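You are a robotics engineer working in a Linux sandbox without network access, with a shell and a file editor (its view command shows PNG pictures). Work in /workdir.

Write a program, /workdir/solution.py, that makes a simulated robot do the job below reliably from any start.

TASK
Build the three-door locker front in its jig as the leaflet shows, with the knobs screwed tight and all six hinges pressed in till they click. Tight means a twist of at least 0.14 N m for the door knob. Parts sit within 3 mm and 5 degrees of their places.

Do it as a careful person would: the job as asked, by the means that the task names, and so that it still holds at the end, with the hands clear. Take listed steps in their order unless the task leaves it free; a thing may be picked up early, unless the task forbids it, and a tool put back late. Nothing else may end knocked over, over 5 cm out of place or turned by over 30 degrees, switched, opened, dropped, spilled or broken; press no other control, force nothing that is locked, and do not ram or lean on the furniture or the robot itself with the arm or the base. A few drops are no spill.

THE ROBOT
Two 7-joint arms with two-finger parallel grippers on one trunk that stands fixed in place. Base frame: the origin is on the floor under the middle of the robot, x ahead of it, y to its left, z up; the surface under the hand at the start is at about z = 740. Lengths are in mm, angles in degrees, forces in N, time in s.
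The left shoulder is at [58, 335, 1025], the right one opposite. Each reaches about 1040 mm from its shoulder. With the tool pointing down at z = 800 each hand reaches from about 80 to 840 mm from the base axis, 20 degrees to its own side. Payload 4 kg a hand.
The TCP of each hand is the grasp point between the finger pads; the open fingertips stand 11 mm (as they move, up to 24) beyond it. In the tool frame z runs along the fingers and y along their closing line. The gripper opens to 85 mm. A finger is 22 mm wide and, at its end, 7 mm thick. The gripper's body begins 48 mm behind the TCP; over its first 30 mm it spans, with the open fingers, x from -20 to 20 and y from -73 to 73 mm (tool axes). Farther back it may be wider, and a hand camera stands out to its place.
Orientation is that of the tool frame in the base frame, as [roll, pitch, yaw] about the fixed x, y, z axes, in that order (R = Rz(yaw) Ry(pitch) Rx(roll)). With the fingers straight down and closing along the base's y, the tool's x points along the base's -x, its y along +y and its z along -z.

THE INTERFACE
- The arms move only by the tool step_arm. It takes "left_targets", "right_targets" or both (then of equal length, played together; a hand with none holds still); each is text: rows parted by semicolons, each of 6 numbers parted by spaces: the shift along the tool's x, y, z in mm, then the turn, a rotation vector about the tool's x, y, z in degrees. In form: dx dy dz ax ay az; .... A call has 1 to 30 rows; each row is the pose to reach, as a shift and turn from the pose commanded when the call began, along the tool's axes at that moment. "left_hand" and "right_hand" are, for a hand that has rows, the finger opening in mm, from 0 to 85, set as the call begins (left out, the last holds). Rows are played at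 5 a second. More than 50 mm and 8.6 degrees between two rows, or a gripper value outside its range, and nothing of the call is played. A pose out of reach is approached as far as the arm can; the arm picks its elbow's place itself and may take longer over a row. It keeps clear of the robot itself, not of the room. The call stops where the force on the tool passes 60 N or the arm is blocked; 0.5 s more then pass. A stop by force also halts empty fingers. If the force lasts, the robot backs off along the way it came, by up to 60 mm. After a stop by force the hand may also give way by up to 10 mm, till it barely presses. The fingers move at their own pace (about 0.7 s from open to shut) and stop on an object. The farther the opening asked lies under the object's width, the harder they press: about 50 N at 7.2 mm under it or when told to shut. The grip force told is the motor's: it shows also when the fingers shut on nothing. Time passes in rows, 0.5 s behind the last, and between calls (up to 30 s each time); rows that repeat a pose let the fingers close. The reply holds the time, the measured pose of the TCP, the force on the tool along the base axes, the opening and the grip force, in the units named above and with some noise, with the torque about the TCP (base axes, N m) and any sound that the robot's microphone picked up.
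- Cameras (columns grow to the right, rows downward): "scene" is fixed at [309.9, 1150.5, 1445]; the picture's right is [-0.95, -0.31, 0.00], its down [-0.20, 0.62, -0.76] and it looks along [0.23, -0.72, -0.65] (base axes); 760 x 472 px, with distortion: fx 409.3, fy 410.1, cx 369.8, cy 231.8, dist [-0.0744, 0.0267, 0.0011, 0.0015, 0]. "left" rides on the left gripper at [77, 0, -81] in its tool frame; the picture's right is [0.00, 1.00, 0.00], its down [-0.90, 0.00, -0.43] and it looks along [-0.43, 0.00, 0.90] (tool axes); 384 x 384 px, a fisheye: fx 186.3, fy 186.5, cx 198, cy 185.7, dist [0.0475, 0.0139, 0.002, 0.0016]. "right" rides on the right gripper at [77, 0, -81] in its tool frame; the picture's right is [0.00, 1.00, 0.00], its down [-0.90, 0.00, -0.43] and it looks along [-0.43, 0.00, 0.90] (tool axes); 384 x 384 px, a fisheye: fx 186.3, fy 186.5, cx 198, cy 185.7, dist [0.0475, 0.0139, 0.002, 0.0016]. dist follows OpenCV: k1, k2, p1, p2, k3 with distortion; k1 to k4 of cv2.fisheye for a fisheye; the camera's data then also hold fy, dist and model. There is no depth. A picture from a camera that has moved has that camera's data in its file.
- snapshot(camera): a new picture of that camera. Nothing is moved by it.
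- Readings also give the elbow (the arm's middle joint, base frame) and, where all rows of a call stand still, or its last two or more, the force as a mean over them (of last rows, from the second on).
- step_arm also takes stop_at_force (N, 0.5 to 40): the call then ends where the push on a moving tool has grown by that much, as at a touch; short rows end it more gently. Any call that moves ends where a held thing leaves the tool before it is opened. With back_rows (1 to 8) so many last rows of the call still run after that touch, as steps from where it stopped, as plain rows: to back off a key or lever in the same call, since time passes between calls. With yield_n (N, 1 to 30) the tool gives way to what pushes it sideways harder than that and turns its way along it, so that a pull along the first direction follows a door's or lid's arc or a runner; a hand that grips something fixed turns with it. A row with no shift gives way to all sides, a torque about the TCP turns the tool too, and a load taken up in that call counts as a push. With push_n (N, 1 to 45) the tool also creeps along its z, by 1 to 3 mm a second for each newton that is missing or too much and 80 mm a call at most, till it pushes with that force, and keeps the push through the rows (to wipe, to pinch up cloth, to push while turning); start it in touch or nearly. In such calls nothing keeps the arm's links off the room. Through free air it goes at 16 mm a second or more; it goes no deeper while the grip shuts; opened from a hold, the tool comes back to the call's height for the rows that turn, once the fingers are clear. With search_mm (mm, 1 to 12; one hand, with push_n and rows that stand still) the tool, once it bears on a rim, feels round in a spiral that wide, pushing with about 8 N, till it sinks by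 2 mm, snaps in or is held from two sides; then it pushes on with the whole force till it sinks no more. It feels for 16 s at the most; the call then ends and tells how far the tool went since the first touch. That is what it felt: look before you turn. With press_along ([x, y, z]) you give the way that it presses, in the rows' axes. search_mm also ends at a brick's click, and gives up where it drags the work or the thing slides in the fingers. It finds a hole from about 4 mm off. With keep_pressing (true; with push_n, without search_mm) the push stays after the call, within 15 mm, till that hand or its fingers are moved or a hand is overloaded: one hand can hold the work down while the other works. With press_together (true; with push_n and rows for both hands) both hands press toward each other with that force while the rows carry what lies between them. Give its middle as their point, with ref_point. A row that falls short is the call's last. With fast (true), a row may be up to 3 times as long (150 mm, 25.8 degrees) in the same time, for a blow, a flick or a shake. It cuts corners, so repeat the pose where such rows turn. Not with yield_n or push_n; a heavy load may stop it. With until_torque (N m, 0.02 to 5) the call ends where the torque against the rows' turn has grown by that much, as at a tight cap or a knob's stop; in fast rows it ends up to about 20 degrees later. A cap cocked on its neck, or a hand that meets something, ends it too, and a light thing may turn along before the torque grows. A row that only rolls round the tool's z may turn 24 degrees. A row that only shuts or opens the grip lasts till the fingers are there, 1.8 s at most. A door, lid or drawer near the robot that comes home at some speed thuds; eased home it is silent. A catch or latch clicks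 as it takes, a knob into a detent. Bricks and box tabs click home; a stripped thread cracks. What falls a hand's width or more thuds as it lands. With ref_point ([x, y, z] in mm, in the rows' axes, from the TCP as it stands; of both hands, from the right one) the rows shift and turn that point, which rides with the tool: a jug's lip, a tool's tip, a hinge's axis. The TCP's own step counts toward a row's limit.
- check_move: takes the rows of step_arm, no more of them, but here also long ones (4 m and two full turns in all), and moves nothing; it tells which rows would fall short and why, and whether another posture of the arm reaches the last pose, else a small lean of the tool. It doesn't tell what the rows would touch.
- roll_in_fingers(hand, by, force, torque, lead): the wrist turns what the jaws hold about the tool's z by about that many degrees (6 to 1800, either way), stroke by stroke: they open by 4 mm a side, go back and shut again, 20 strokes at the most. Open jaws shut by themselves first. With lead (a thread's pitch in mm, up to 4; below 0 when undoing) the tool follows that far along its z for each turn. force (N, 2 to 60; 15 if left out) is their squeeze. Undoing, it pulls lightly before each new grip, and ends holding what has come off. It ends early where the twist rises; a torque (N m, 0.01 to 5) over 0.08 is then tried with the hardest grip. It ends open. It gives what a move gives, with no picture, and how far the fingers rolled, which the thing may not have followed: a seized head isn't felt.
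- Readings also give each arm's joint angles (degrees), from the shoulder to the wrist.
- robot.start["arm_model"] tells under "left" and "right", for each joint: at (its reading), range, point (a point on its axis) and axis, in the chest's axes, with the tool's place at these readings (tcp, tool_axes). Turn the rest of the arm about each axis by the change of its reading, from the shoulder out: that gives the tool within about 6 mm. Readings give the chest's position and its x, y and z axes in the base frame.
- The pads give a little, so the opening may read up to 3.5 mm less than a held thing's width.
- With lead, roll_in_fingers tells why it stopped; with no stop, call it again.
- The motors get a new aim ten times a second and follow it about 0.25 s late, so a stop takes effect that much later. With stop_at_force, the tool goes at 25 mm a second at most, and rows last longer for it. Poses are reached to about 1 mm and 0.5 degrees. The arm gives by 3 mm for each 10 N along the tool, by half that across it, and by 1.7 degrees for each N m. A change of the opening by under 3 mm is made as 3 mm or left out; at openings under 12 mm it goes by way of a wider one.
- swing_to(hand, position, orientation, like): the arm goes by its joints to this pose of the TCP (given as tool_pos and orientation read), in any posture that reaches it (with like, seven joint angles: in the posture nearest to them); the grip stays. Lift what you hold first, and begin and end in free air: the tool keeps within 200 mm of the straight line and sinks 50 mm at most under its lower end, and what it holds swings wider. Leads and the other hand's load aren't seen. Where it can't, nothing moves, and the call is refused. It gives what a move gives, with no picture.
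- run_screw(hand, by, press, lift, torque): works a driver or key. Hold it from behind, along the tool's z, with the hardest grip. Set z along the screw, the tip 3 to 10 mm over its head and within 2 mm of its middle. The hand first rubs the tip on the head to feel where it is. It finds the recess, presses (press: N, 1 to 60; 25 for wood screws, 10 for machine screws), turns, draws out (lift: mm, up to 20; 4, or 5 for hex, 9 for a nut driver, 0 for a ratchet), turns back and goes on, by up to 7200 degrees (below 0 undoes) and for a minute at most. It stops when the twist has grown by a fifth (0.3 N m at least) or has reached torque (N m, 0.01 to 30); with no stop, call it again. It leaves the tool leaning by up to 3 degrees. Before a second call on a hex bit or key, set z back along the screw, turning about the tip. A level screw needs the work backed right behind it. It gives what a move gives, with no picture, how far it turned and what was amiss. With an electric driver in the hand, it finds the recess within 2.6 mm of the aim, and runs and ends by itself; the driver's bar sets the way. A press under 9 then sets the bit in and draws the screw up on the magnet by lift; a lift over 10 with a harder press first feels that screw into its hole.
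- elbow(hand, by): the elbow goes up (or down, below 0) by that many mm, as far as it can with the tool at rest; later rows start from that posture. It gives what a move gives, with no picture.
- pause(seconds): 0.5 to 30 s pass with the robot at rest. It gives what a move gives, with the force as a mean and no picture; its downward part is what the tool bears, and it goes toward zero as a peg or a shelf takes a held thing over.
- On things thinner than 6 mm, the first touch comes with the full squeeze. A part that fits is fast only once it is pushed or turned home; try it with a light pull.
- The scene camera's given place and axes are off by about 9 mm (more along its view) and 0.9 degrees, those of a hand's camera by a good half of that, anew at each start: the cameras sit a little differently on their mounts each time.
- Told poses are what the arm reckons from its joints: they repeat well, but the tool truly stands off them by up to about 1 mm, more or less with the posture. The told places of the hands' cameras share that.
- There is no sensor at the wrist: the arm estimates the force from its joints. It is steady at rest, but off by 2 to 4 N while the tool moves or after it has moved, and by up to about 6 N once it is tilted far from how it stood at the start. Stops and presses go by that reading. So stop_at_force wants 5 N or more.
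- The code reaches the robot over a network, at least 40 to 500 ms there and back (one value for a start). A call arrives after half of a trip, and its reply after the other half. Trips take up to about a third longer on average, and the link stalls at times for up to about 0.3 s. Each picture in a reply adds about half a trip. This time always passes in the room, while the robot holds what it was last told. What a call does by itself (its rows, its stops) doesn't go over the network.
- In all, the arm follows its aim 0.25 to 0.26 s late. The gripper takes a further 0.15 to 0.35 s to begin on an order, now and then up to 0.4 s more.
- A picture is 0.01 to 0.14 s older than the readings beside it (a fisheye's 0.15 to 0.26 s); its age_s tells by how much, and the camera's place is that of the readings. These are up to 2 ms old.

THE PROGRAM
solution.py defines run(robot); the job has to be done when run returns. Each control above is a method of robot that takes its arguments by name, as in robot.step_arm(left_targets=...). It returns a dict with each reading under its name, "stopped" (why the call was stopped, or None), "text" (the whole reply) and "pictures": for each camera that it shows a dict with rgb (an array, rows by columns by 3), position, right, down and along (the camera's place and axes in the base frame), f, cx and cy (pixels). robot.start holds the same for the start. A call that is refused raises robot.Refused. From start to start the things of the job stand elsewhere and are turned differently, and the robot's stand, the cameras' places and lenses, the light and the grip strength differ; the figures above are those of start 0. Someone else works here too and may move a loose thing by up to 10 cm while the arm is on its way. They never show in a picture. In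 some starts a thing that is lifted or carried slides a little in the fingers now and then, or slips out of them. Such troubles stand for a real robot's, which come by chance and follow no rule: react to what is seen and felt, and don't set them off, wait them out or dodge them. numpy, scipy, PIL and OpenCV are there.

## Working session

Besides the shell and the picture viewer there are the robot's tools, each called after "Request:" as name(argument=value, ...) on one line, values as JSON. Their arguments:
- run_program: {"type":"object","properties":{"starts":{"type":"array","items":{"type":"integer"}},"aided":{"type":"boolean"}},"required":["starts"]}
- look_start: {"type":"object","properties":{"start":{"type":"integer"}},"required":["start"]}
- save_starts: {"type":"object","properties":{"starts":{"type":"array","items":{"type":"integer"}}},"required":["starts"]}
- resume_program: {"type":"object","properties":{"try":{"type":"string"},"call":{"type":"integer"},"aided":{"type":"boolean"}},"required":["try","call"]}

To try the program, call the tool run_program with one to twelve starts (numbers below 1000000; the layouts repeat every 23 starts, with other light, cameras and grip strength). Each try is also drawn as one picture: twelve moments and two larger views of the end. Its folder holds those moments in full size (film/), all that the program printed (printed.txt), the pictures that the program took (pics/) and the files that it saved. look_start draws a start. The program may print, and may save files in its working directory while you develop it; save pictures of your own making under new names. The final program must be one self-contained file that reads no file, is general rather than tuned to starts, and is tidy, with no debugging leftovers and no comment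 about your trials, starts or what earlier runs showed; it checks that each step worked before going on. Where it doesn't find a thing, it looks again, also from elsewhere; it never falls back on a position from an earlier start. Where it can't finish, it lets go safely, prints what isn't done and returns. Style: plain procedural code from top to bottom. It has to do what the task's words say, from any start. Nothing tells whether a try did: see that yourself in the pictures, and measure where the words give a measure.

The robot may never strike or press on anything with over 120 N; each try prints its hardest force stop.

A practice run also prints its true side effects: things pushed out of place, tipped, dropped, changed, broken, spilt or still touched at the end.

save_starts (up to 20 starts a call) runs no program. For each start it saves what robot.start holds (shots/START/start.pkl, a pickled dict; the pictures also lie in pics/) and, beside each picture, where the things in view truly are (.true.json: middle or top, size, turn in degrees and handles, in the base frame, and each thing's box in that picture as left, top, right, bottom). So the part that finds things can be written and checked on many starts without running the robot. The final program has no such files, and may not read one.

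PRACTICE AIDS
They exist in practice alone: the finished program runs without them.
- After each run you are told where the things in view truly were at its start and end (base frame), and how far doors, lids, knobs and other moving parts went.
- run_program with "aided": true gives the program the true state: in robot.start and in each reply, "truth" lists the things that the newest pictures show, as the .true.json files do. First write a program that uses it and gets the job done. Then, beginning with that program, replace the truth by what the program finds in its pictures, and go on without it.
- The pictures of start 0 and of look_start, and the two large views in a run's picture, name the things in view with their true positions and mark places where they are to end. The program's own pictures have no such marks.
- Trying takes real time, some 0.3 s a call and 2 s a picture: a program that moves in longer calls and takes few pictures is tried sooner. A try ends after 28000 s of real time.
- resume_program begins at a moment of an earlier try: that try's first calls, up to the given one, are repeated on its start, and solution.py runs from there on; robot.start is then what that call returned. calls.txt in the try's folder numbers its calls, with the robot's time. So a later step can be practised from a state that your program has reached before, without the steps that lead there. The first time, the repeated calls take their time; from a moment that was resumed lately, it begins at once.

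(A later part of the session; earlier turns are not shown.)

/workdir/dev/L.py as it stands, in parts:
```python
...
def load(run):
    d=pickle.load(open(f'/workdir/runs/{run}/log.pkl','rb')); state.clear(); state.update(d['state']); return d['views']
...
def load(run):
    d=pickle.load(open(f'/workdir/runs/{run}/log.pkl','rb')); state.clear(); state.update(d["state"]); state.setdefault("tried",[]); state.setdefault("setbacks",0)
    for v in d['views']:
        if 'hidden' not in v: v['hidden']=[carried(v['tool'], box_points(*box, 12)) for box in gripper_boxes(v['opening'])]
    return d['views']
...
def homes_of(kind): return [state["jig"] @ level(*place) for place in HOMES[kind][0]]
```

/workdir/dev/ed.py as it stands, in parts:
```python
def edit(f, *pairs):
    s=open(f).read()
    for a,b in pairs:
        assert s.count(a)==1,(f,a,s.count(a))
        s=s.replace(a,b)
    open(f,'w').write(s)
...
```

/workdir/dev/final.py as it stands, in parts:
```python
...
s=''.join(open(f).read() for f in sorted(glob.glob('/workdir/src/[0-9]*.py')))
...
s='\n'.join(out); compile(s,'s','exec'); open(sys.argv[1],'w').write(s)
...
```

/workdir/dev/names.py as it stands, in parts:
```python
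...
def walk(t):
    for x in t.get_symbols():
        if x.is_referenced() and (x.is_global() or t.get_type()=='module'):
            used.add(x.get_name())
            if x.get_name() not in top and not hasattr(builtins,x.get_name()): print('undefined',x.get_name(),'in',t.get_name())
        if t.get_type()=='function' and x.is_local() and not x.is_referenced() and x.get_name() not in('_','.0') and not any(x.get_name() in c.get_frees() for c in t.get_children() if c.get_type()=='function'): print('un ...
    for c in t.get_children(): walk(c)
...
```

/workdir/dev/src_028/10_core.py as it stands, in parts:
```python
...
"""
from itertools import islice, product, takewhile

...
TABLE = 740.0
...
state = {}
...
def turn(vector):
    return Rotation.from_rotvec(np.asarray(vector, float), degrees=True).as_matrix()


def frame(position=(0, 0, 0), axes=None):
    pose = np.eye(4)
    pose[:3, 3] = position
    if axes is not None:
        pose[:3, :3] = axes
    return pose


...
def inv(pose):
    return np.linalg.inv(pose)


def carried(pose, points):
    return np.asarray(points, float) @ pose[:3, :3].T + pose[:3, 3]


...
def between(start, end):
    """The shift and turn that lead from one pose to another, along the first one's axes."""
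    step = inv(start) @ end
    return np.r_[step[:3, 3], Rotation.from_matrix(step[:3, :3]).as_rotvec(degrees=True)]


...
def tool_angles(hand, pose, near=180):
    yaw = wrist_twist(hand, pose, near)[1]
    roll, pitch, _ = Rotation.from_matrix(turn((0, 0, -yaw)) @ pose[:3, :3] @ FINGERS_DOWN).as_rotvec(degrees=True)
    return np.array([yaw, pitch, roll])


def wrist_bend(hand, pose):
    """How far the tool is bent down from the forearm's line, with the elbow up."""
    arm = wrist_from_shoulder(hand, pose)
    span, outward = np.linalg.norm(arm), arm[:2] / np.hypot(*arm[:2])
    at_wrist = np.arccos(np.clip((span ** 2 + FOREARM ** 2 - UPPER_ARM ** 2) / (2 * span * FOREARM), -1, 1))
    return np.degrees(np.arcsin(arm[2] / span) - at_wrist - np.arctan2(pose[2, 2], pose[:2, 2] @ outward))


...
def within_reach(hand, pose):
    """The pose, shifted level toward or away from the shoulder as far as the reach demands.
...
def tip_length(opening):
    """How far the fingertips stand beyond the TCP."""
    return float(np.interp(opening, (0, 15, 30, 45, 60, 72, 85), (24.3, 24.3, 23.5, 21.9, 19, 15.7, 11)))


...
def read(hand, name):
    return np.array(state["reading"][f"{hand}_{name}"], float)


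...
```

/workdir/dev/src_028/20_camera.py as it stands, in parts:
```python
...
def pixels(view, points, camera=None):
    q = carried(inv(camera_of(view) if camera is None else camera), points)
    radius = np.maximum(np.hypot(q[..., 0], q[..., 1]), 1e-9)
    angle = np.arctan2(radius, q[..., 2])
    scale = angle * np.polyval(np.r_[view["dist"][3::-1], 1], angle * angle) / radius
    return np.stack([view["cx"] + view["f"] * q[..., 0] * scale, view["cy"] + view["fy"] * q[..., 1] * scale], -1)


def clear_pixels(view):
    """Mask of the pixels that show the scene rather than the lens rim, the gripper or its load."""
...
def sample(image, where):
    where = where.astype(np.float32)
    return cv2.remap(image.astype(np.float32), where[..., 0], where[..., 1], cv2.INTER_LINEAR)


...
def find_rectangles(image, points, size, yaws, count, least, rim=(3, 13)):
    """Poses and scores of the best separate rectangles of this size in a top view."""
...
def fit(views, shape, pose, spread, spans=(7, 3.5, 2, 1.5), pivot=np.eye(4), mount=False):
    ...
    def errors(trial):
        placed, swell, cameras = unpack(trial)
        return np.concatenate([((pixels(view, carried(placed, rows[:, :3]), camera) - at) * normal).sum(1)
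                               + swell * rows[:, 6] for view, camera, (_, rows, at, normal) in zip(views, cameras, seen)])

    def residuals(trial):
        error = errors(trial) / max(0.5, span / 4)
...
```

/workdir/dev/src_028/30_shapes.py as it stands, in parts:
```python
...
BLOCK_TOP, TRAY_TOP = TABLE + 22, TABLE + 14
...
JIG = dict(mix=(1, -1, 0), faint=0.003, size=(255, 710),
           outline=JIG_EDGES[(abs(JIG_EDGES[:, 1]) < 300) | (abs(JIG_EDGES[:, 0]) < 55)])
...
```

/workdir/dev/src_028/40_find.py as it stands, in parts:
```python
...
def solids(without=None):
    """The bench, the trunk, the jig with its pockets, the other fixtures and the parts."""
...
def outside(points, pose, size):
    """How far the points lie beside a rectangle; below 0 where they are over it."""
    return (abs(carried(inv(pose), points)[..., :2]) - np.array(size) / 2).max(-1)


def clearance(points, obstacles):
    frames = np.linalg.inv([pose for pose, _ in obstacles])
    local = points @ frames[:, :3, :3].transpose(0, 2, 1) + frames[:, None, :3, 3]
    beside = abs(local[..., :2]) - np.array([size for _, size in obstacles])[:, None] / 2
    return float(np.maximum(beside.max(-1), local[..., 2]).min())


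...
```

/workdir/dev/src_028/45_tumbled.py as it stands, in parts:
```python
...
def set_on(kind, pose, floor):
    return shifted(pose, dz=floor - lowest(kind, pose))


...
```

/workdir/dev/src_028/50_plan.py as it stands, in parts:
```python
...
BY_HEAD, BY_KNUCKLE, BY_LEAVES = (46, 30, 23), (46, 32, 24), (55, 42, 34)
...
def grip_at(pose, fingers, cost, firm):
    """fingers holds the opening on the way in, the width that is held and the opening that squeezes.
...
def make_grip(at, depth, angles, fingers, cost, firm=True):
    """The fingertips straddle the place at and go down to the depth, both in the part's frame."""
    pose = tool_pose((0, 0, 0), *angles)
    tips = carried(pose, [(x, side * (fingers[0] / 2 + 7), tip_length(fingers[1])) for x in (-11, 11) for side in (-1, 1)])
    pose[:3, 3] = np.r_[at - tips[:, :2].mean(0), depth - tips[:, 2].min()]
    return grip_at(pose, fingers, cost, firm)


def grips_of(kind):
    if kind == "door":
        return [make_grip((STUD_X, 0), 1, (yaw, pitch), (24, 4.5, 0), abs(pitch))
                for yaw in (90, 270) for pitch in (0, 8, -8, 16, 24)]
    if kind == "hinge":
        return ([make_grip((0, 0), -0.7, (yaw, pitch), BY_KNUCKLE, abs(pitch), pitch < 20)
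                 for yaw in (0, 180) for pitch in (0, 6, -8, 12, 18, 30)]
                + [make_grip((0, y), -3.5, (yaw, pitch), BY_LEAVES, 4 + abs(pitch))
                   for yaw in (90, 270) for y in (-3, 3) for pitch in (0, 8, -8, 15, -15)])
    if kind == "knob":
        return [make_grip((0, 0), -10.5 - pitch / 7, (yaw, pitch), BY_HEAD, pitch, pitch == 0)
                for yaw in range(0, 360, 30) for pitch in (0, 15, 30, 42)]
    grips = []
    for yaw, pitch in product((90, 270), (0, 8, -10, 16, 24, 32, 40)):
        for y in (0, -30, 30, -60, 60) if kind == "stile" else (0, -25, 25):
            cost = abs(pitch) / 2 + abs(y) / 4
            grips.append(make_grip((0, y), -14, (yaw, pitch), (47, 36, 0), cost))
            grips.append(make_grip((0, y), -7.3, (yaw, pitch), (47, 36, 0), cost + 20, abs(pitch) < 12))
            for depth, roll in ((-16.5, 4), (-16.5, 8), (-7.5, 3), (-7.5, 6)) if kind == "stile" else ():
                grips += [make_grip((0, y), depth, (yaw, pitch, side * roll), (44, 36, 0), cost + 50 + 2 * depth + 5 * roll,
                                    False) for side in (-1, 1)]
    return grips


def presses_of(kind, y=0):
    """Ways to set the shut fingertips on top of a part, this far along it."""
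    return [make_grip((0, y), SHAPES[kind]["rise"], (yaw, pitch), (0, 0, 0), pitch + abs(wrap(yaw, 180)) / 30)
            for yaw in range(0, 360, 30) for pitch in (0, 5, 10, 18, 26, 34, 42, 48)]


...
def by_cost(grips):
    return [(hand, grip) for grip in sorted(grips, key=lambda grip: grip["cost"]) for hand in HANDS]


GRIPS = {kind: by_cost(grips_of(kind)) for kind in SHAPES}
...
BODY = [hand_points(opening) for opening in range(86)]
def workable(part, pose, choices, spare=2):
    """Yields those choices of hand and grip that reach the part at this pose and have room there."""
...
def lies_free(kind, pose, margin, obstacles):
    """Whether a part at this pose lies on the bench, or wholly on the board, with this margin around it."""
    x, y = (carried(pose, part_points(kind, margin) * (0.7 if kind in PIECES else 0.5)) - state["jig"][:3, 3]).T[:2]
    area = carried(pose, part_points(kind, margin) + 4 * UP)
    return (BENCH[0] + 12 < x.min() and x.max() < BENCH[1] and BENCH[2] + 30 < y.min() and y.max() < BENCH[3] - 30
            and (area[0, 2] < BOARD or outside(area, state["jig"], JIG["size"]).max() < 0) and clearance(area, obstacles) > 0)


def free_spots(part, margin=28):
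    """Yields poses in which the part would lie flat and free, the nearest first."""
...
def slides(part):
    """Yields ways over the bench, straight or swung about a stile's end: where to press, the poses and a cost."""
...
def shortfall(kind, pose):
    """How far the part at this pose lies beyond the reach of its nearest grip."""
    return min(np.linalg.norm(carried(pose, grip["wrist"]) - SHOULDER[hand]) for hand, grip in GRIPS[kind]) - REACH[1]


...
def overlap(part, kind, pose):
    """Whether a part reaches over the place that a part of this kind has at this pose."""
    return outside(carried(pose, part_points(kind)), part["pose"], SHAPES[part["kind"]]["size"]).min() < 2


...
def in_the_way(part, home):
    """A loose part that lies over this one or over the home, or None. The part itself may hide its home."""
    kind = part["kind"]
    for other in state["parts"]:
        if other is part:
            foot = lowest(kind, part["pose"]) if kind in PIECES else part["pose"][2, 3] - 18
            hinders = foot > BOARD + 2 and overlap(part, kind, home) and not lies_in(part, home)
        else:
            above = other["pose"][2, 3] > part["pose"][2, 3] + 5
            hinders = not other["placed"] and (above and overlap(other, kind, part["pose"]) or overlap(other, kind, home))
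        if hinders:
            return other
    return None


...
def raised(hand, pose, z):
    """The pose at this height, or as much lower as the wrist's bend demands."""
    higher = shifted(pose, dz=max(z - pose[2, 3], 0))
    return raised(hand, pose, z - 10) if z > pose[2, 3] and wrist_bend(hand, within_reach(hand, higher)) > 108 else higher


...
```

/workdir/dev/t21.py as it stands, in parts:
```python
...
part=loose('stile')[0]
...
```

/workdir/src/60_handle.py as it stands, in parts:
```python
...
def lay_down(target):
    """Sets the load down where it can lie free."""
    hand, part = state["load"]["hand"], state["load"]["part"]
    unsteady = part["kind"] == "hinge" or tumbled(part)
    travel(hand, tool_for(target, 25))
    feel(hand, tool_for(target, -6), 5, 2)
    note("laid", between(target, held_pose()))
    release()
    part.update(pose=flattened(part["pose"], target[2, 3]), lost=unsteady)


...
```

```bash
cd /workdir/src; cat > /tmp/e.py <<'E'
exec(open('/workdir/dev/ed.py').read())
edit('50_plan.py',('''                + [make_grip((0, y), -3.5, (yaw, pitch), BY_LEAVES, 4 + abs(pitch))
                   for yaw in (90, 270) for y in (-3, 3) for pitch in (0, 8, -8, 15, -15)])''',
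'''                + [make_grip((0, y), depth, (yaw, pitch), BY_LEAVES, 4 + abs(pitch) + 6 * (depth + 5))
                   for yaw in (90, 270) for y, depth in ((-4, -5), (4, -5), (-3, -3.5), (3, -3.5))
                   for pitch in (0, 8, -8, 15, -15)])'''))
edit('60_handle.py',('lost=unsteady)','lost=part["lost"] or unsteady)'))
E
python3 /tmp/e.py; cd ..; cat dev/t16.py | head -40; cat > dev/t26.py <<'E'
exec(open('/workdir/dev/L.py').read())
state.update(pickle.load(open('/workdir/dev/stock0.pkl','rb')),tried=[]); state['parts']=[]
for tilt in (28,33,36):
    pose=set_on('hinge',frame((500,-300,0),turn((tilt,0,0))),TABLE); part=dict(kind='hinge',pose=pose)
    for hand,g in GRIPS['hinge']:
        if hand=='right' and g['width']==42 and g['cost']<14:
            at=pose@g['pose']; print(tilt,g['cost'],g['pose'][:3,3].round(1),tool_angles(hand,at).round(),round(clearance(carried(at,BODY[g['opening']]),solids(part)[:1]),1))
E
python3 dev/t26.py | awk '$NF>0'
```

```text
"whole chains of planned moves for fallen parts, with assumed landings"
exec(open('/workdir/dev/L.py').read())
import time
rng=np.random.default_rng(int(sys.argv[3])); run,kind=sys.argv[1:3]
V=load(run); state['parts']=[p for p in state['parts'] if p['placed'] and p['kind']!='hinge' and (kind=='hinge' or p['kind']!='knob')]
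base=list(state['parts']); jx,jy=state['jig'][:2,3]
def settle(pose):
    t=tilt_of(pose); rest=min(RESTS[kind],key=lambda r:abs(np.linalg.norm(r)-t))
    if kind=='hinge' and t<85: rest=(33,0,0) if rng.random()<.7 else (0,0,0)
    return rest
for n in range(int(sys.argv[4])):
    rest=RESTS[kind][rng.integers(1,len(RESTS[kind]))]; yaw=rng.uniform(0,360); state['parts']=list(base)
    while True:
        xy=(jx+rng.uniform(-260,200),jy+rng.uniform(-520,450)); pose=frame((*xy,760),turn((0,0,yaw))@turn(rest)); pose=set_on(kind,pose,floor_under(pose))
        if clearance(carried(pose,body_of(kind)),solids())>-0.1: break
    part=dict(kind=kind,pose=pose,placed=False,lost=False); state['parts'].append(part); o=f'{rest} ({xy[0]-jx:.0f},{xy[1]-jy:.0f},{floor_under(pose,part):.0f}):'; t=time.time()
    home=homes_of(kind)[rng.integers(0,3)]
    for k in range(8):
        try: m=next_move(kind,[home])
        except Trouble: o+=' FAIL'; break
        o+=f" {m['how'][0]}{m['hand'][0].upper()}{tilt_of(m['target']):.0f}"
        if m['how']=='fit': break
        T=m['target']; r=settle(T)
        if abs(np.linalg.norm(r)-tilt_of(T))>3:
            d=T[:2,2]; y=np.degrees(np.arctan2(d[1],d[0])) if tilt_of(T)>10 else yaw_of(T)
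            T=set_on(kind,frame(T[:3,3],turn((0,0,y))@turn(r)),floor_under(T,part))
        part['pose']=T
    else: o+=' LOOP'
    print(o,f'{time.time()-t:.0f}s',flush=True)
28 4 [ 0.  -4.  17.2] [-270.  -28.    0.] 1.4
28 4 [ 0.   4.  17.2] [-270.  -28.    0.] 5.2
28 4 [ 0.  -4.  17.2] [-90.  28.  -0.] 1.4
28 4 [ 0.   4.  17.2] [-90.  28.  -0.] 5.2
28 12 [ 0.  -0.9 18.5] [-270.  -20.    0.] 4.3
28 12 [ 0.  -7.1 18.5] [-270.  -36.    0.] 1.3
28 12 [ 0.   7.1 18.5] [-270.  -20.    0.] 8.0
28 12 [ 0.   0.9 18.5] [-270.  -36.   -0.] 5.1
28 12 [ 0.  -7.1 18.5] [-90.  36.  -0.] 1.3
28 12 [ 0.  -0.9 18.5] [-90.  20.  -0.] 4.3
28 12 [ 0.   0.9 18.5] [-90.  36.  -0.] 5.1
28 12 [ 0.   7.1 18.5] [-90.  20.  -0.] 8.0
28 13.0 [ 0.  -3.  18.7] [-270.  -28.    0.] 3.2
28 13.0 [ 0.   3.  18.7] [-270.  -28.    0.] 6.0
28 13.0 [ 0.  -3.  18.7] [-90.  28.  -0.] 3.2
28 13.0 [ 0.   3.  18.7] [-90.  28.  -0.] 6.0
33 4 [ 0.  -4.  17.2] [-270.  -33.    0.] 0.1
33 4 [ 0.   4.  17.2] [-270.  -33.    0.] 4.5
33 4 [ 0.  -4.  17.2] [-90.  33.  -0.] 0.1
33 4 [ 0.   4.  17.2] [-90.  33.  -0.] 4.5
33 12 [ 0.  -0.9 18.5] [-270.  -25.    0.] 2.9
33 12 [ 0.   7.1 18.5] [-270.  -25.    0.] 7.2
33 12 [ 0.   0.9 18.5] [-270.  -41.   -0.] 4.3
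33 12 [ 0.  -0.9 18.5] [-90.  25.  -0.] 2.9
33 12 [ 0.   0.9 18.5] [-90.  41.  -0.] 4.3
33 12 [ 0.   7.1 18.5] [-90.  25.  -0.] 7.2
33 13.0 [ 0.  -3.  18.7] [-270.  -33.    0.] 1.9
33 13.0 [ 0.   3.  18.7] [-270.  -33.    0.] 5.2
33 13.0 [ 0.  -3.  18.7] [-90.  33.  -0.] 1.9
33 13.0 [ 0.   3.  18.7] [-90.  33.  -0.] 5.2
36 4 [ 0.   4.  17.2] [-270.  -36.    0.] 4.1
36 4 [ 0.   4.  17.2] [-90.  36.   0.] 4.1
36 12 [ 0.  -0.9 18.5] [-270.  -28.    0.] 2.1
36 12 [ 0.   7.1 18.5] [-270.  -28.    0.] 6.8
36 12 [ 0.   0.9 18.5] [-270.  -44.    0.] 4.0
36 12 [ 0.  -0.9 18.5] [-90.  28.  -0.] 2.1
36 12 [ 0.   0.9 18.5] [-90.  44.   0.] 4.0
36 12 [ 0.   7.1 18.5] [-90.  28.  -0.] 6.8
36 13.0 [ 0.  -3.  18.7] [-270.  -36.    0.] 1.2
36 13.0 [ 0.   3.  18.7] [-270.  -36.    0.] 4.7
36 13.0 [ 0.  -3.  18.7] [-90.  36.  -0.] 1.2
36 13.0 [ 0.   3.  18.7] [-90.  36.  -0.] 4.7
```

```bash
cd /workdir/src; cat > /tmp/e.py <<'E'
exec(open('/workdir/dev/ed.py').read())
edit('50_plan.py',('''                + [make_grip((0, y), depth, (yaw, pitch), BY_LEAVES, 4 + abs(pitch) + 6 * (depth + 5))
                   for yaw in (90, 270) for y, depth in ((-4, -5), (4, -5), (-3, -3.5), (3, -3.5))
                   for pitch in (0, 8, -8, 15, -15)])''','''                + [make_grip((0, y), -3.8, (yaw, pitch), BY_LEAVES, 4 + abs(pitch))
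                   for yaw in (90, 270) for y in (-3, 3) for pitch in (0, 8, -8, 15, -15)])'''))
E
python3 /tmp/e.py; cd ..; cat > dev/t26.py <<'E'
exec(open('/workdir/dev/L.py').read())
V=load('028_start313'); part=[p for p in state['parts'] if p['kind']=='hinge'][-1]
for dz in (0,):
  for hand,g in GRIPS['hinge']:
    if hand=='left' and g['width']==42:
        at=homes_of('hinge')[2]@g['pose']; print(g['cost'],round(clearance(carried(at,BODY[g['opening']]),[s for s in solids() if s[1]!=(42,32)]),2),end='; ')
E
python3 dev/t26.py; echo; cat dev/final.py; python3 dev/final.py /tmp/final.py; wc /tmp/final.py; awk 'length>125' /tmp/final.py | wc -l;  awk 'length>120' /tmp/final.py | wc -l; python3 -m pyflakes /tmp/final.py 2>&1 | head
```

```text
4 2.95; 4 2.95; 4 2.95; 4 2.95; 12 2.93; 12 2.93; 12 2.93; 12 2.93; 12 2.93; 12 2.93; 12 2.93; 12 2.93; 19 2.88; 19 2.88; 19 2.88; 19 2.88; 19 2.88; 19 2.88; 19 2.88; 19 2.88; 
"src -> tidy file"
import glob,re,sys
s=''.join(open(f).read() for f in sorted(glob.glob('/workdir/src/[0-9]*.py')))
out=[l for l in s.split('\n') if not re.match(r'\s*(note\(|mark\(|rep\(|views?(\[\d\])?\["dbg"\])',l)]
s='\n'.join(out); compile(s,'s','exec'); open(sys.argv[1],'w').write(s)
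print(len(out),'lines; longest',max(map(len,out)))
1719 lines; longest 136
 1718 10628 81146 /tmp/final.py
7
21
python3.13: No module named pyflakes
```

```bash
cd /workdir/src; sed -i 's/make_grip((0, y), -3.8, (yaw, pitch), BY_LEAVES/make_grip((0, y), -4.8, (yaw, pitch), BY_LEAVES/; s/for y in (-3, 3) for pitch in (0, 8, -8, 15, -15)/for y in (-4, 4) for pitch in (0, 8, -8, 15, -15)/' 50_plan.py; cd ..; python3 dev/t26.py; echo; python3 dev/final.py /tmp/final.py; awk 'length>120 {print FILENAME":"FNR": "$0}' src/*.py | grep -v "note("; cat > dev/unused.py <<'E'
import ast,sys
t=ast.parse(open(sys.argv[1]).read())
loads={n.id for n in ast.walk(t) if isinstance(n,ast.Name) and isinstance(n.ctx,ast.Load)}
for n in t.body:
    names=[n.name] if isinstance(n,(ast.FunctionDef,ast.ClassDef)) else [a.asname or a.name for a in n.names] if isinstance(n,(ast.Import,ast.ImportFrom)) else [x.id for x in ast.walk(n) if isinstance(x,ast.Name) and isinstance(x.ctx,ast.Store)]
    for x in names:
        if x not in loads: print('unused global',x)
    if isinstance(n,ast.FunctionDef):
        st={x.id for x in ast.walk(n) if isinstance(x,ast.Name) and isinstance(x.ctx,ast.Store)}|{a.arg for a in ast.walk(n) if isinstance(a,ast.arg)}
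        ld={x.id for x in ast.walk(n) if isinstance(x,ast.Name) and isinstance(x.ctx,ast.Load)}
        if st-ld-{'_'}: print(n.name,st-ld-{'_'})
import builtins
defined={x.id for x in ast.walk(t) if isinstance(x,ast.Name) and isinstance(x.ctx,ast.Store)}|{a.arg for a in ast.walk(t) if isinstance(a,ast.arg)}|{n.name for n in ast.walk(t) if isinstance(n,(ast.FunctionDef,ast.ClassDef,ast.ExceptHandler))}|{a.asname or a.name for n in ast.walk(t) if isinstance(n,(ast.Import,ast.ImportFrom)) for a in n.names}
print('undefined',loads-defined-set(dir(builtins)))
E
python3 dev/unused.py /tmp/final.py
```

```text
4 1.95; 4 1.95; 4 1.95; 4 1.95; 12 1.93; 12 1.93; 12 1.93; 12 1.93; 12 1.93; 12 1.93; 12 1.93; 12 1.93; 19 1.88; 19 1.88; 19 1.88; 19 1.88; 19 1.88; 19 1.88; 19 1.88; 19 1.88; 
1719 lines; longest 136
src/20_camera.py:254:                                + swell * rows[:, 6] for view, camera, (_, rows, at, normal) in zip(views, cameras, seen)])
src/20_camera.py:268:     shares = [((agreeing == group).sum() + 0.5) / ((in_sight == group).sum() + 1) for group in set(shape["outline"][:, 7])]
src/30_shapes.py:46: LEAFLET_FOOT = dict(mix=(1, -0.7, 0), faint=0.01, outline=np.array([[0, y, 0, -1, 0, 0, 1, 2] for y in range(-190, 191, 5)]))
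src/40_find.py:61:     return sorted((view for view in views if sample(clear_pixels(view), pixels(view, pose[None, None, :3, 3])) > 0), key=slant)
src/40_find.py:155:         state["fixtures"] += [(pose, size) for pose, _ in find_rectangles(image, points, size, range(-90, 90, 3), count, 0.65)]
src/45_tumbled.py:25:             outline = cv2.convexHull(((pixels(view, carried(pose, points), camera) - centre) * 3 + 151.5).astype(np.int32))
src/45_tumbled.py:28:         seen, clear = (cv2.getRectSubPix(image, drawn.shape, centre) for image in (colour_maps(view)["black"], clear_pixels(view)))
src/50_plan.py:35:     tips = carried(pose, [(x, side * (fingers[0] / 2 + 7), tip_length(fingers[1])) for x in (-11, 11) for side in (-1, 1)])
src/50_plan.py:59:                 grips += [make_grip((0, y), depth, (yaw, pitch, side * roll), (44, 36, 0), cost + 50 + 2 * depth + 5 * roll,
src/50_plan.py:79:             for aside, deep, wider in ((0, 8, 14), (0, 3.5, 14), (0, 3.5, 7), (5, 5, 14), (-5, 5, 14), (8.5, 2.5, 14), (-8.5, 2.5, 14))]
src/50_plan.py:91:         grips.append(dict(grip_at(inv(pose) @ base @ pinch, fingers, fingers[1] + abs(x) + depth - wider, False), give=22))
src/50_plan.py:140:             and (area[0, 2] < BOARD or outside(area, state["jig"], JIG["size"]).max() < 0) and clearance(area, obstacles) > 0)
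src/50_plan.py:202:     spots = (spot for spot in free_spots(part, 40) if yaw_of(spot) == 0 and any(workable(part, spot, GRIPS[kind][:12], 30)))
src/50_plan.py:237:     presses = {y: list(workable(part, part["pose"], by_cost(presses_of(kind, y)))) for y in {way[0] for way in slides(part)}}
src/50_plan.py:240:         for steps, target in enumerate(takewhile(lambda pose: presses[y] and lies_free(kind, pose, 4, obstacles), targets)):
src/50_plan.py:267:             hinders = not other["placed"] and (above and overlap(other, kind, part["pose"]) or overlap(other, kind, home))
src/50_plan.py:300:     return raised(hand, pose, z - 10) if z > pose[2, 3] and wrist_bend(hand, within_reach(hand, higher)) > 108 else higher
src/50_plan.py:311:     for rise, detour in sorted(product((0, 15, 30, 50, 80, 120, 170, 230), range(3)), key=lambda way: way[0] + 35 * way[1]):
src/50_plan.py:315:         goals = [pose for pose, before in zip(goals, [start] + goals) if abs(between(before, pose)).max() > 0.5] or [goal]
src/60_handle.py:109:     if kind == "door" and part["pose"][2, 3] > BLOCK_TOP + 14 and outside(part["pose"][:3, 3], state["jig"], JIG["size"]) > 0:
src/60_handle.py:216:         order("swing_to", hand=hand, position=[450, SIDE[hand] * 335, 1080], orientation=[180, 0, 0], like=[0, 20, 0, 85, 0, 75, 0])
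unused global run
undefined set()
```

```bash
cd /workdir/src; cat > /tmp/e.py <<'E'
exec(open('/workdir/dev/ed.py').read())
edit('20_camera.py',
('''        return np.concatenate([((pixels(view, carried(placed, rows[:, :3]), camera) - at) * normal).sum(1)
                               + swell * rows[:, 6] for view, camera, (_, rows, at, normal) in zip(views, cameras, seen)])
''','''        return np.concatenate([
            ((pixels(view, carried(placed, rows[:, :3]), camera) - at) * normal).sum(1) + swell * rows[:, 6]
            for view, camera, (_, rows, at, normal) in zip(views, cameras, seen)])
'''),
('''((in_sight == group).sum() + 1) for group in set(''','''((in_sight == group).sum() + 1)
              for group in set('''))
edit('30_shapes.py',('''faint=0.01, outline=np.array([[0, y''','''faint=0.01,
                    outline=np.array([[0, y'''))
edit('40_find.py',
('''    return sorted((view for view in views if sample(clear_pixels(view), pixels(view, pose[None, None, :3, 3])) > 0), key=slant)
''','''    showing = [view for view in views if sample(clear_pixels(view), pixels(view, pose[None, None, :3, 3])) > 0]
    return sorted(showing, key=slant)
'''),
('''        state["fixtures"] += [(pose, size) for pose, _ in find_rectangles(image, points, size, range(-90, 90, 3), count, 0.65)]
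''','''        found = find_rectangles(image, points, size, range(-90, 90, 3), count, 0.65)
        state["fixtures"] += [(pose, size) for pose, _ in found]
'''))
edit('45_tumbled.py',
('''            outline = cv2.convexHull(((pixels(view, carried(pose, points), camera) - centre) * 3 + 151.5).astype(np.int32))
            cv2.fillConvexPoly(drawn, outline, 255 * black)
''','''            corners = (pixels(view, carried(pose, points), camera) - centre) * 3 + 151.5
            cv2.fillConvexPoly(drawn, cv2.convexHull(corners.astype(np.int32)), 255 * black)
'''),
('''centre) for image in (colour_maps''','''centre)
                       for image in (colour_maps'''))
edit('50_plan.py',
('''tip_length(fingers[1])) for x in (-11, 11) for side''','''tip_length(fingers[1]))
                          for x in (-11, 11) for side'''),
('''(44, 36, 0), cost + 50 + 2 * depth + 5 * roll,
                                    False) for side''','''(44, 36, 0),
                                    cost + 50 + 2 * depth + 5 * roll, False) for side'''),
('''(5, 5, 14), (-5, 5, 14), (8.5''','''(5, 5, 14), (-5, 5, 14),
                                       (8.5'''),
('''        grips.append(dict(grip_at(inv(pose) @ base @ pinch, fingers, fingers[1] + abs(x) + depth - wider, False), give=22))
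''','''        cost = fingers[1] + abs(x) + depth - wider
        grips.append(dict(grip_at(inv(pose) @ base @ pinch, fingers, cost, False), give=22))
'''),
('''JIG["size"]).max() < 0) and clearance''','''JIG["size"]).max() < 0)
            and clearance'''),
('''free_spots(part, 40) if yaw_of''','''free_spots(part, 40)
             if yaw_of'''),
('''    presses = {y: list(workable(part, part["pose"], by_cost(presses_of(kind, y)))) for y in {way[0] for way in slides(part)}}
    beyond = shortfall(kind, part["pose"])
''','''    places, beyond = {y for y, _, _ in slides(part)}, shortfall(kind, part["pose"])
    presses = {y: list(workable(part, part["pose"], by_cost(presses_of(kind, y)))) for y in places}
'''),
('''        for steps, target in enumerate(takewhile(lambda pose: presses[y] and lies_free(kind, pose, 4, obstacles), targets)):
''','''        for steps, target in enumerate(targets if presses[y] else ()):
            if not lies_free(kind, target, 4, obstacles):
                break
'''),
('''            above = other["pose"][2, 3] > part["pose"][2, 3] + 5
            hinders = not other["placed"] and (above and overlap(other, kind, part["pose"]) or overlap(other, kind, home))
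''','''            on_top = other["pose"][2, 3] > part["pose"][2, 3] + 5 and overlap(other, kind, part["pose"])
            hinders = not other["placed"] and (on_top or overlap(other, kind, home))
'''),
('''    return raised(hand, pose, z - 10) if z > pose[2, 3] and wrist_bend(hand, within_reach(hand, higher)) > 108 else higher
''','''    too_bent = z > pose[2, 3] and wrist_bend(hand, within_reach(hand, higher)) > 108
    return raised(hand, pose, z - 10) if too_bent else higher
'''),
('''    for rise, detour in sorted(product((0, 15, 30, 50, 80, 120, 170, 230), range(3)), key=lambda way: way[0] + 35 * way[1]):
        z = max(start[2, 3], goal[2, 3]) + rise
''','''    ways = product((0, 15, 30, 50, 80, 120, 170, 230), range(len(detours)))
    for higher, detour in sorted(ways, key=lambda way: way[0] + 35 * way[1]):
        z = max(start[2, 3], goal[2, 3]) + higher
'''),
('''zip(goals, [start] + goals) if abs(''','''zip(goals, [start] + goals)
                 if abs('''))
edit('10_core.py',("import islice, product, takewhile","import islice, product"))
edit('60_handle.py',
('''    if kind == "door" and part["pose"][2, 3] > BLOCK_TOP + 14 and outside(part["pose"][:3, 3], state["jig"], JIG["size"]) > 0:
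''','''    beside_jig = outside(part["pose"][:3, 3], state["jig"], JIG["size"]) > 0
    if kind == "door" and beside_jig and part["pose"][2, 3] > BLOCK_TOP + 14:       # its block stays behind
'''),
('''orientation=[180, 0, 0], like''','''orientation=[180, 0, 0],
              like'''))
E
python3 /tmp/e.py; cd ..; python3 dev/final.py /tmp/final.py; python3 dev/unused.py /tmp/final.py; python3 dev/t21.py; python3 dev/chkplan.py 010_start{2,6,11} | cut -c1-200; grep -n -B3 -A1 '^# ----' /tmp/final.py | grep -c '^[0-9]*-$'; python3 - <<'E'
import re
s=open('/tmp/final.py').read()
print([s[:m.start()].count('\n') for m in re.finditer(r'\n\n\n\n',s)])
for i,l in enumerate(s.split('\n')):
    if '#' in l: print(i,l[l.index('#'):])
E
```

```text
1737 lines; longest 120
unused global run
undefined set()
 | drag l c26 y-85 -> [749. 753.] 4 (3s) | relay l c35 y-75 -> [403. 561.] 0 (1s) | fit l c0 y0 -> [600. 604.] -90 (0s)
 | drag l c35 y-92 -> [847. 778.] -37 (4s) | relay l c20 y-15 -> [403. 561.] 0 (1s) | fit l c0 y0 -> [600. 604.] -90 (0s)
2 plain: L0 | drill: L0 | stile: L0 L20 L84>s R0 L35~46 L20>s L0 | door: R0 L0 L0 | knob: R0 R0>k L0 R15>k L0 | hinge: L0 L0 L0 L0 L0 L0 10
6 plain: L0 | drill: L0 | stile: L0 L4 R20 L8>d L16 | door: L0 L0 L0 | knob: R0 L15>k L0 R15>k L0 | hinge: L0 L0 L0 L0 L0 L0 4
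11 plain: L0 | drill: L0 | stile: L0 R20 L37>s R0 L0>d L57>s L8 | door: L0 L0 R0 | knob: R0 R0>k L0 R15>k L0 | hinge: R0 L0 L0 L0 L0 L0 6
31
[]
18 # of the wrist from the shoulder
29 # ------------------------------------------------------------------------------------ geometry
99 # -------------------------------------------------------------------------------------- motion
235 # ------------------------------------------------------------------------------------- cameras
394 # -------------------------------------------------------------------------------- edge fitting
395 # An outline is an array of rows: a point on an edge, the edge's outward normal, +1 if the inside
396 # is the brighter side or -1 if it is the darker one, and a group (along y, along x, or round).
509 # --------------------------------------------------------------------------------------- parts
511 # top of the jig's board
514 # the bench top around the jig's middle
515 # the rails' middles, to both sides of the jig's middle
518 # from a door's middle
529 # depth and rise reach from a part's frame down to its foot and up to its top; turns are the yaws
530 # at which it fits alike; mix weighs red, green and blue so that its edges stand out.
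566 # The small parts as convex pieces from the foot up, black (1) or bright (0), and the turns from
567 # upright in which they come to rest after a fall.
579 # ------------------------------------------------------------------------------ finding things
580 # A solid is the pose of a top face and its size; it fills all the room below that face.
703 # the dark stand shows past the bench's edge
761 # --------------------------------------------------------------------- small parts in any pose
825 # ------------------------------------------------------------------------------------ planning
1162 # ------------------------------------------------------------------------------------ handling
1166 # How far a held part may be off along and about the tool's axes.
1221 # a shadow may swallow its edges
1266 # its block stays behind
1372 # ------------------------------------------------------------------------------ looking around
1377 # The camera's place over a door, and the tool's yaw, pitch and roll.
1498 # ------------------------------------------------------------------------------------- the job
1500 # In the leaflet's order: the homes on the jig, and the height over them at which a part enters.
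1510 # moves and setbacks that one part may take
```

```bash
cd /workdir; python3 - <<'E'
exec(open('/workdir/dev/L.py').read())
for f in sorted(glob.glob('runs/02[2-8]*/log.pkl')):
    d=pickle.load(open(f,'rb')); s=d['state']
    if 'leaflet' in s and 'jig' in s: print(f[5:-8],between(s['jig'],s['leaflet'])[[0,1,5]].round(), [z for _,z in s['fixtures'] if z[0]==320], len(s['fixtures']),end=' | ')
E
```

```text
022_start11 [242. -23.  -4.] [(320, 440)] 5 | 022_start13 [240.  34.  -3.] [(320, 440)] 5 | 022_start17 [252.   7.   2.] [(320, 440)] 5 | 023_start12 [235. -13.   5.] [(320, 440)] 5 | 023_start14 [230. -31.   4.] [(320, 440)] 5 | 023_start15 [243.  40.  -6.] [(320, 440)] 5 | 023_start16 [239.   0.  -2.] [(320, 440)] 5 | 023_start18 [249.  24.  -1.] [(320, 440)] 5 | 023_start19 [271. -32.   0.] [(320, 440)] 5 | 023_start21 [231.  34.  -4.] [(320, 440)] 5 | 023_start22 [257.  58.   3.] [(320, 440)] 5 | 023_start40 [252.   9.   1.] [(320, 440)] 5 | 024_start21 [231.  34.  -4.] [(320, 440)] 5 | 025_start19 [271. -32.   0.] [(320, 440)] 5 | 026_start230 [250.  42.   0.] [(320, 440)] 5 | 026_start231 [250. -33.  -1.] [(320, 440)] 5 | 026_start232 [244.  24.   3.] [(320, 440)] 2 | 026_start233 [227.  23.   3.] [(320, 440)] 5 | 026_start235 [230.  27.  -2.] [(320, 440)] 5 | 026_start237 [240. -26.   5.] [(320, 440)] 5 | 026_start238 [218.   4.  -0.] [(320, 440)] 5 | 026_start239 [241.   4.   2.] [(320, 440)] 5 | 026_start240 [250. -17.  -4.] [(320, 440)] 5 | 026_start241 [242. -25.  -4.] [(320, 440)] 5 | 027_start10 [251. -18.  -4.] [(320, 440)] 2 | 027_start13 [239.  36.  -3.] [(320, 440)] 2 | 027_start18 [250.  21.  -1.] [(320, 440)] 2 | 027_start2 [245.  22.   3.] [(320, 440)] 2 | 027_start7 [237. -24.   5.] [(320, 440)] 2 | 027_start8 [220.   1.  -1.] [(320, 440)]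 2 | 028_start305 [231. -49.   1.] [(320, 440)] 5 | 028_start312 [240.  35.  -3.] [(320, 440)] 6 | 028_start313 [232. -31.   4.] [(320, 440)] 5 | 028_start317 [251.  25.  -1.] [(320, 440)] 5 | 028_start318 [273. -29.   0.] [(320, 440)] 5 | 028_start319 [249. -15.   0.] [(320, 440)] 5 | 028_start320 [232.  35.  -4.] [(320, 440)] 5 | 028_start321 [257.  62.   2.] [(320, 440)] 5 | 
```

```bash
cd /workdir; grep -n "def find_leaflet" -A45 src/40_find.py; grep -n "def get_to_know_the_bench" -A50 src/*.py
```

```text
160:def find_leaflet(views):
161-    """Notes the leaflet, which leans back from its foot behind the jig."""
162-    points = bench_grid(TABLE + 8)
163-    ahead = carried(inv(state["jig"]), points)[..., 0]
164-    image = (1 - top_view(views, ["green"], points)) * (ahead > 170) * ramp(ahead, 900, 200)
165-    for part in state["parts"]:
166-        image[outside(points, part["pose"], SHAPES[part["kind"]]["size"]) < 8] = 0
167-    foot = find_rectangles(image, points, (40, 420), np.arange(-8, 8.1, 1), 1, 0.3, rim=(2, 12))
168-    state["leaflet"] = state["jig"] @ level(215, 0, -12)
169-    if foot:
170-        rough = flattened(foot[0][0], TABLE) @ level(-24, 0, 0)
171-        state["leaflet"] = fit(steepest(views, rough)[:2], LEAFLET_FOOT, rough, (20, 0, 0, 0, 0, 5), (24, 12, 5, 2))[0]
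172-    face = state["leaflet"] @ frame(axes=turn((0, -60, 0))) @ level(150, 0, 2)
173-    state["fixtures"].append((face, (320, 440 if foot else 600)))
174-
175-
176-def take_stock(views):
177-    state["leaflet"] = state["jig"] @ level(BENCH[1], 0, 0)
178-    find_fixtures(views)
179-    for kind in ("door", "drilled rail", "plain rail", "stile"):
180-        find(views, kind)
181-    find_leaflet(views)
182-    for kind in ("stile", "hinge", "knob"):
183-        find(views, kind)
src/70_survey.py:71:def get_to_know_the_bench():
src/70_survey.py-72-    for last_chance in (False, False, True):
src/70_survey.py-73-        try:
src/70_survey.py-74-            return look_around()
src/70_survey.py-75-        except Trouble as trouble:
src/70_survey.py-76-            if last_chance:
src/70_survey.py-77-                raise
src/70_survey.py-78-            print(f"Setback: {trouble}.")
src/70_survey.py-79-            state["setbacks"] += 1
src/70_survey.py-80-
src/70_survey.py-81-
src/70_survey.py-82-def look_down_on(point, height, asides=((0, 0),)):
src/70_survey.py-83-    """Pictures of this place by the hand that is nearer to it, from over it or from aside."""
src/70_survey.py-84-    hand = min(HANDS, key=lambda name: np.linalg.norm(point - SHOULDER[name]))
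src/70_survey.py-85-    x, y, _ = point - SHOULDER[hand]
src/70_survey.py-86-    yaw = 180 + np.degrees(np.arctan2(y, x))
src/70_survey.py-87-    return [look(hand, point + turn((0, 0, yaw)) @ (*aside, 0) * height, height, yaw) for aside in asides]
src/70_survey.py-88-
src/70_survey.py-89-
src/70_survey.py-90-def examine(kind, rough):
src/70_survey.py-91-    """The pose of a part and how well it fits, from close pictures of three sides."""
src/70_survey.py-92-    views = look_down_on(rough[:3, 3], 135 if kind in PIECES else 200, ((-0.25, 0.7), (0.15, 0), (-0.25, -0.7)))
src/70_survey.py-93-    if kind in PIECES:
src/70_survey.py-94-        pose, share = match_any_rest(without_small_parts(views), kind, rough)
src/70_survey.py-95-        if kind == "hinge" and share > 0.7 and 8 < tilt_of(pose) < 50:
src/70_survey.py-96-            edged, agreement = fit(views, SHAPES[kind], pose, (2, 2, 2, 4, 4, 4), (3, 2, 1.5))
src/70_survey.py-97-            note("edged", between(pose, edged), agreement)
src/70_survey.py-98-            pose = edged if agreement > 0.8 else pose
src/70_survey.py-99-    else:
src/70_survey.py-100-        near = [pose for pose, _ in candidates(views, kind) if gap(pose, rough) < 60]
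src/70_survey.py-101-        pose, share = best_of(recognise(views, kind, guess) for guess in near[:1] + [rough])
src/70_survey.py-102-    views[1]["dbg"] = (kind, pose)
src/70_survey.py-103-    note("examined", kind, rough[:2, 3], pose[:3, 3], tilt_of(pose), share)
src/70_survey.py-104-    return pose, share
src/70_survey.py-105-
src/70_survey.py-106-
src/70_survey.py-107-def find_among(views, kind, near):
src/70_survey.py-108-    """Examines what may be a missing part in the views, the nearest first. Returns whether one was found."""
src/70_survey.py-109-    before = missing(kind)
src/70_survey.py-110-    for rough, _ in sorted(candidates(views, kind), key=lambda found: gap(found[0], near) - 500 * found[1]):
src/70_survey.py-111-        if missing(kind) == before:
src/70_survey.py-112-            pose, share = examine(kind, rough)
src/70_survey.py-113-            if share > (0.64 if kind in PIECES else 0.7):
src/70_survey.py-114-                add_part(kind, pose)
src/70_survey.py-115-    return missing(kind) < before
src/70_survey.py-116-
src/70_survey.py-117-
src/70_survey.py-118-def search_for(kind, near):
src/70_survey.py-119-    """Looks for a missing part: near a given place, from high up, and then closely all over the bench."""
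src/70_survey.py-120-    if find_among(look_down_on(np.r_[near[:2, 3], TABLE], 270), kind, near):
src/70_survey.py-121-        return
```

```bash
cd /workdir; sed -n 1,70p src/70_survey.py; grep -n '"leaflet"' src/*.py; sed -n 120,160p src/40_find.py
```

```text
# ------------------------------------------------------------------------------ looking around

SURVEY = {"right": ((445, -230, 0), (700, -200, 15)),
          "left": ((445, 230, 0), (700, 250, 15), (640, 640, 15), (445, 680, 0))}

# The camera's place over a door, and the tool's yaw, pitch and roll.
CALIBRATION = (((-35, 35, 125), (90, 0, 0)), ((35, -35, 200), (90, 12, 0)), ((0, 0, 110), (135, -22, 0)),
               ((30, -40, 115), (180, 0, 0)), ((-30, 0, 150), (180, -12, 20)), ((-35, -30, 120), (270, 0, 0)),
               ((20, 35, 170), (270, -15, -12)))


def survey(hand):
    views = []
    for x, y, pitch in SURVEY[hand]:
        travel(hand, tool_pose((x, y, 1040 + step_back()), 180, pitch), 85, hold=2)
        views.append(picture(hand))
    return views


def calibrate(hand, overview):
    """Finds how the camera sits on the hand, from pictures of a door. Returns those pictures."""
    points = grid_points((200, 900, -600, 1000), BLOCK_TOP + 18, 3)
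    doors = find_rectangles(top_view(overview, ["orange"], points), points, (147, 157), range(-45, 45, 3), 3, 0.6)
    if not doors:
        raise Trouble("no door is to be seen")
    door = min((pose for pose, _ in doors), key=lambda pose: np.linalg.norm(pose[:3, 3] - SHOULDER[hand]))
    views = []
    for (x, y, z), (yaw, pitch, roll) in CALIBRATION:
        pose = tool_pose((0, 0, 0), SIDE[hand] * yaw, pitch, roll)
        pose[:3, 3] = door[:3, 3] + (x, SIDE[hand] * y, z) - carried(pose, CAMERA_MOUNT[:3, 3])
        if reaches(hand, pose):
            move(hand, pose, hold=2)
            views.append(picture(hand))
    rise(hand, 100)
    for yaw in (0, 90) if len(views) > 3 else ():
        pose = door @ level(0, 0, 0, yaw)
        for spans in (28, 16, 8), (16, 8, 4), (8, 3, 1.5):
            pose, share = fit(views, BARE_DOOR, pose, (20, 20, 6, 3, 3, 5), spans, mount=True)
        note("calibrate", hand, share, state["mount"][hand])
        if share > 0.8:
            return views
        state["mount"][hand] = np.zeros(6)
    raise Trouble(f"the {hand} camera could not be calibrated")


def find_jig(views):
    points = grid_points((250, 950, -350, 870), BOARD, 3)
    found = find_rectangles(top_view(views, ["brown"], points), points, JIG["size"], np.arange(-6, 6.1, 0.5), 1, 0.3)
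    if not found:
        raise Trouble("the jig is not to be seen")
    state["jig"] = found[0][0]


def look_around():
    state.update(parts=[], fixtures=[], mount={hand: np.zeros(6) for hand in HANDS},
                 cast={hand: np.zeros(2) for hand in HANDS})
    views = []
    for hand in ("right", "left"):
        overview = survey(hand)
        balance_white(overview[:2])
        views += overview + calibrate(hand, overview)
    find_jig(views)
    take_stock(views)
    for kind in SHAPES:
        while missing(kind) and find_among(views, kind, state["jig"]):
            pass


src/40_find.py:128:    leaflet = carried(inv(state["leaflet"]), points)
src/40_find.py:168:    state["leaflet"] = state["jig"] @ level(215, 0, -12)
src/40_find.py:171:        state["leaflet"] = fit(steepest(views, rough)[:2], LEAFLET_FOOT, rough, (20, 0, 0, 0, 0, 5), (24, 12, 5, 2))[0]
src/40_find.py:172:    face = state["leaflet"] @ frame(axes=turn((0, -60, 0))) @ level(150, 0, 2)
src/40_find.py:177:    state["leaflet"] = state["jig"] @ level(BENCH[1], 0, 0)
    """Rough poses and scores of patches that have a part's colour and size and are no known part."""
    shape = SHAPES[kind]
    points = bench_grid(BLOCK_TOP + 18 if kind == "door" else TABLE + 18)
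    image = top_view(without_small_parts(views), [shape["colour"]], points)
    for part in state["parts"]:
        if SHAPES[part["kind"]]["colour"] == shape["colour"] != "black":
            image[outside(points, part["pose"], SHAPES[part["kind"]]["size"]) < 4] = 0
    image[:5] *= kind not in PIECES                     # the dark stand shows past the bench's edge
    leaflet = carried(inv(state["leaflet"]), points)
    image[(leaflet[..., 0] > 0) & (abs(leaflet[..., 1]) < 215 + leaflet[..., 0] * (kind in PIECES) / 4)] = 0
    yaws = np.arange(-90, 90, min(1000 / shape["size"][1], 15))
    return find_rectangles(image, points, shape["size"], yaws, missing(kind) + 2, 0.3)


def find(views, kind):
    """Notes the missing parts of this kind that the views show beyond doubt."""
    found = []
    for rough, score in candidates(views, kind) if missing(kind) else ():
        pose, share = rough, 0
        for view in steepest(views, rough)[:3]:
            if share < 0.8:
                pose, share = best_of([(pose, share), recognise([view], kind, rough)])
        found.append((pose, (2 * share + score) / 3))
    for pose, share in sorted(found, key=lambda result: -result[1]):
        note("found", kind, pose[:3, 3], yaw_of(pose), tilt_of(pose), share) if missing(kind) else None
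        if share > 0.72:
            add_part(kind, pose)


def find_fixtures(views):
    """Notes the hinge tray and the blocks that have no door on them."""
    for z, size, colours, count in ((TRAY_TOP, (126, 164), ["brown", "black"], 1), (BLOCK_TOP, (84, 84), ["brown"], 3)):
        points = bench_grid(z)
        image = top_view(views, colours, points)
        for top, known in solids()[2:]:
            image[outside(points, top, known) < 6] = 0
        found = find_rectangles(image, points, size, range(-90, 90, 3), count, 0.65)
        state["fixtures"] += [(pose, size) for pose, _ in found]


def find_leaflet(views):
```

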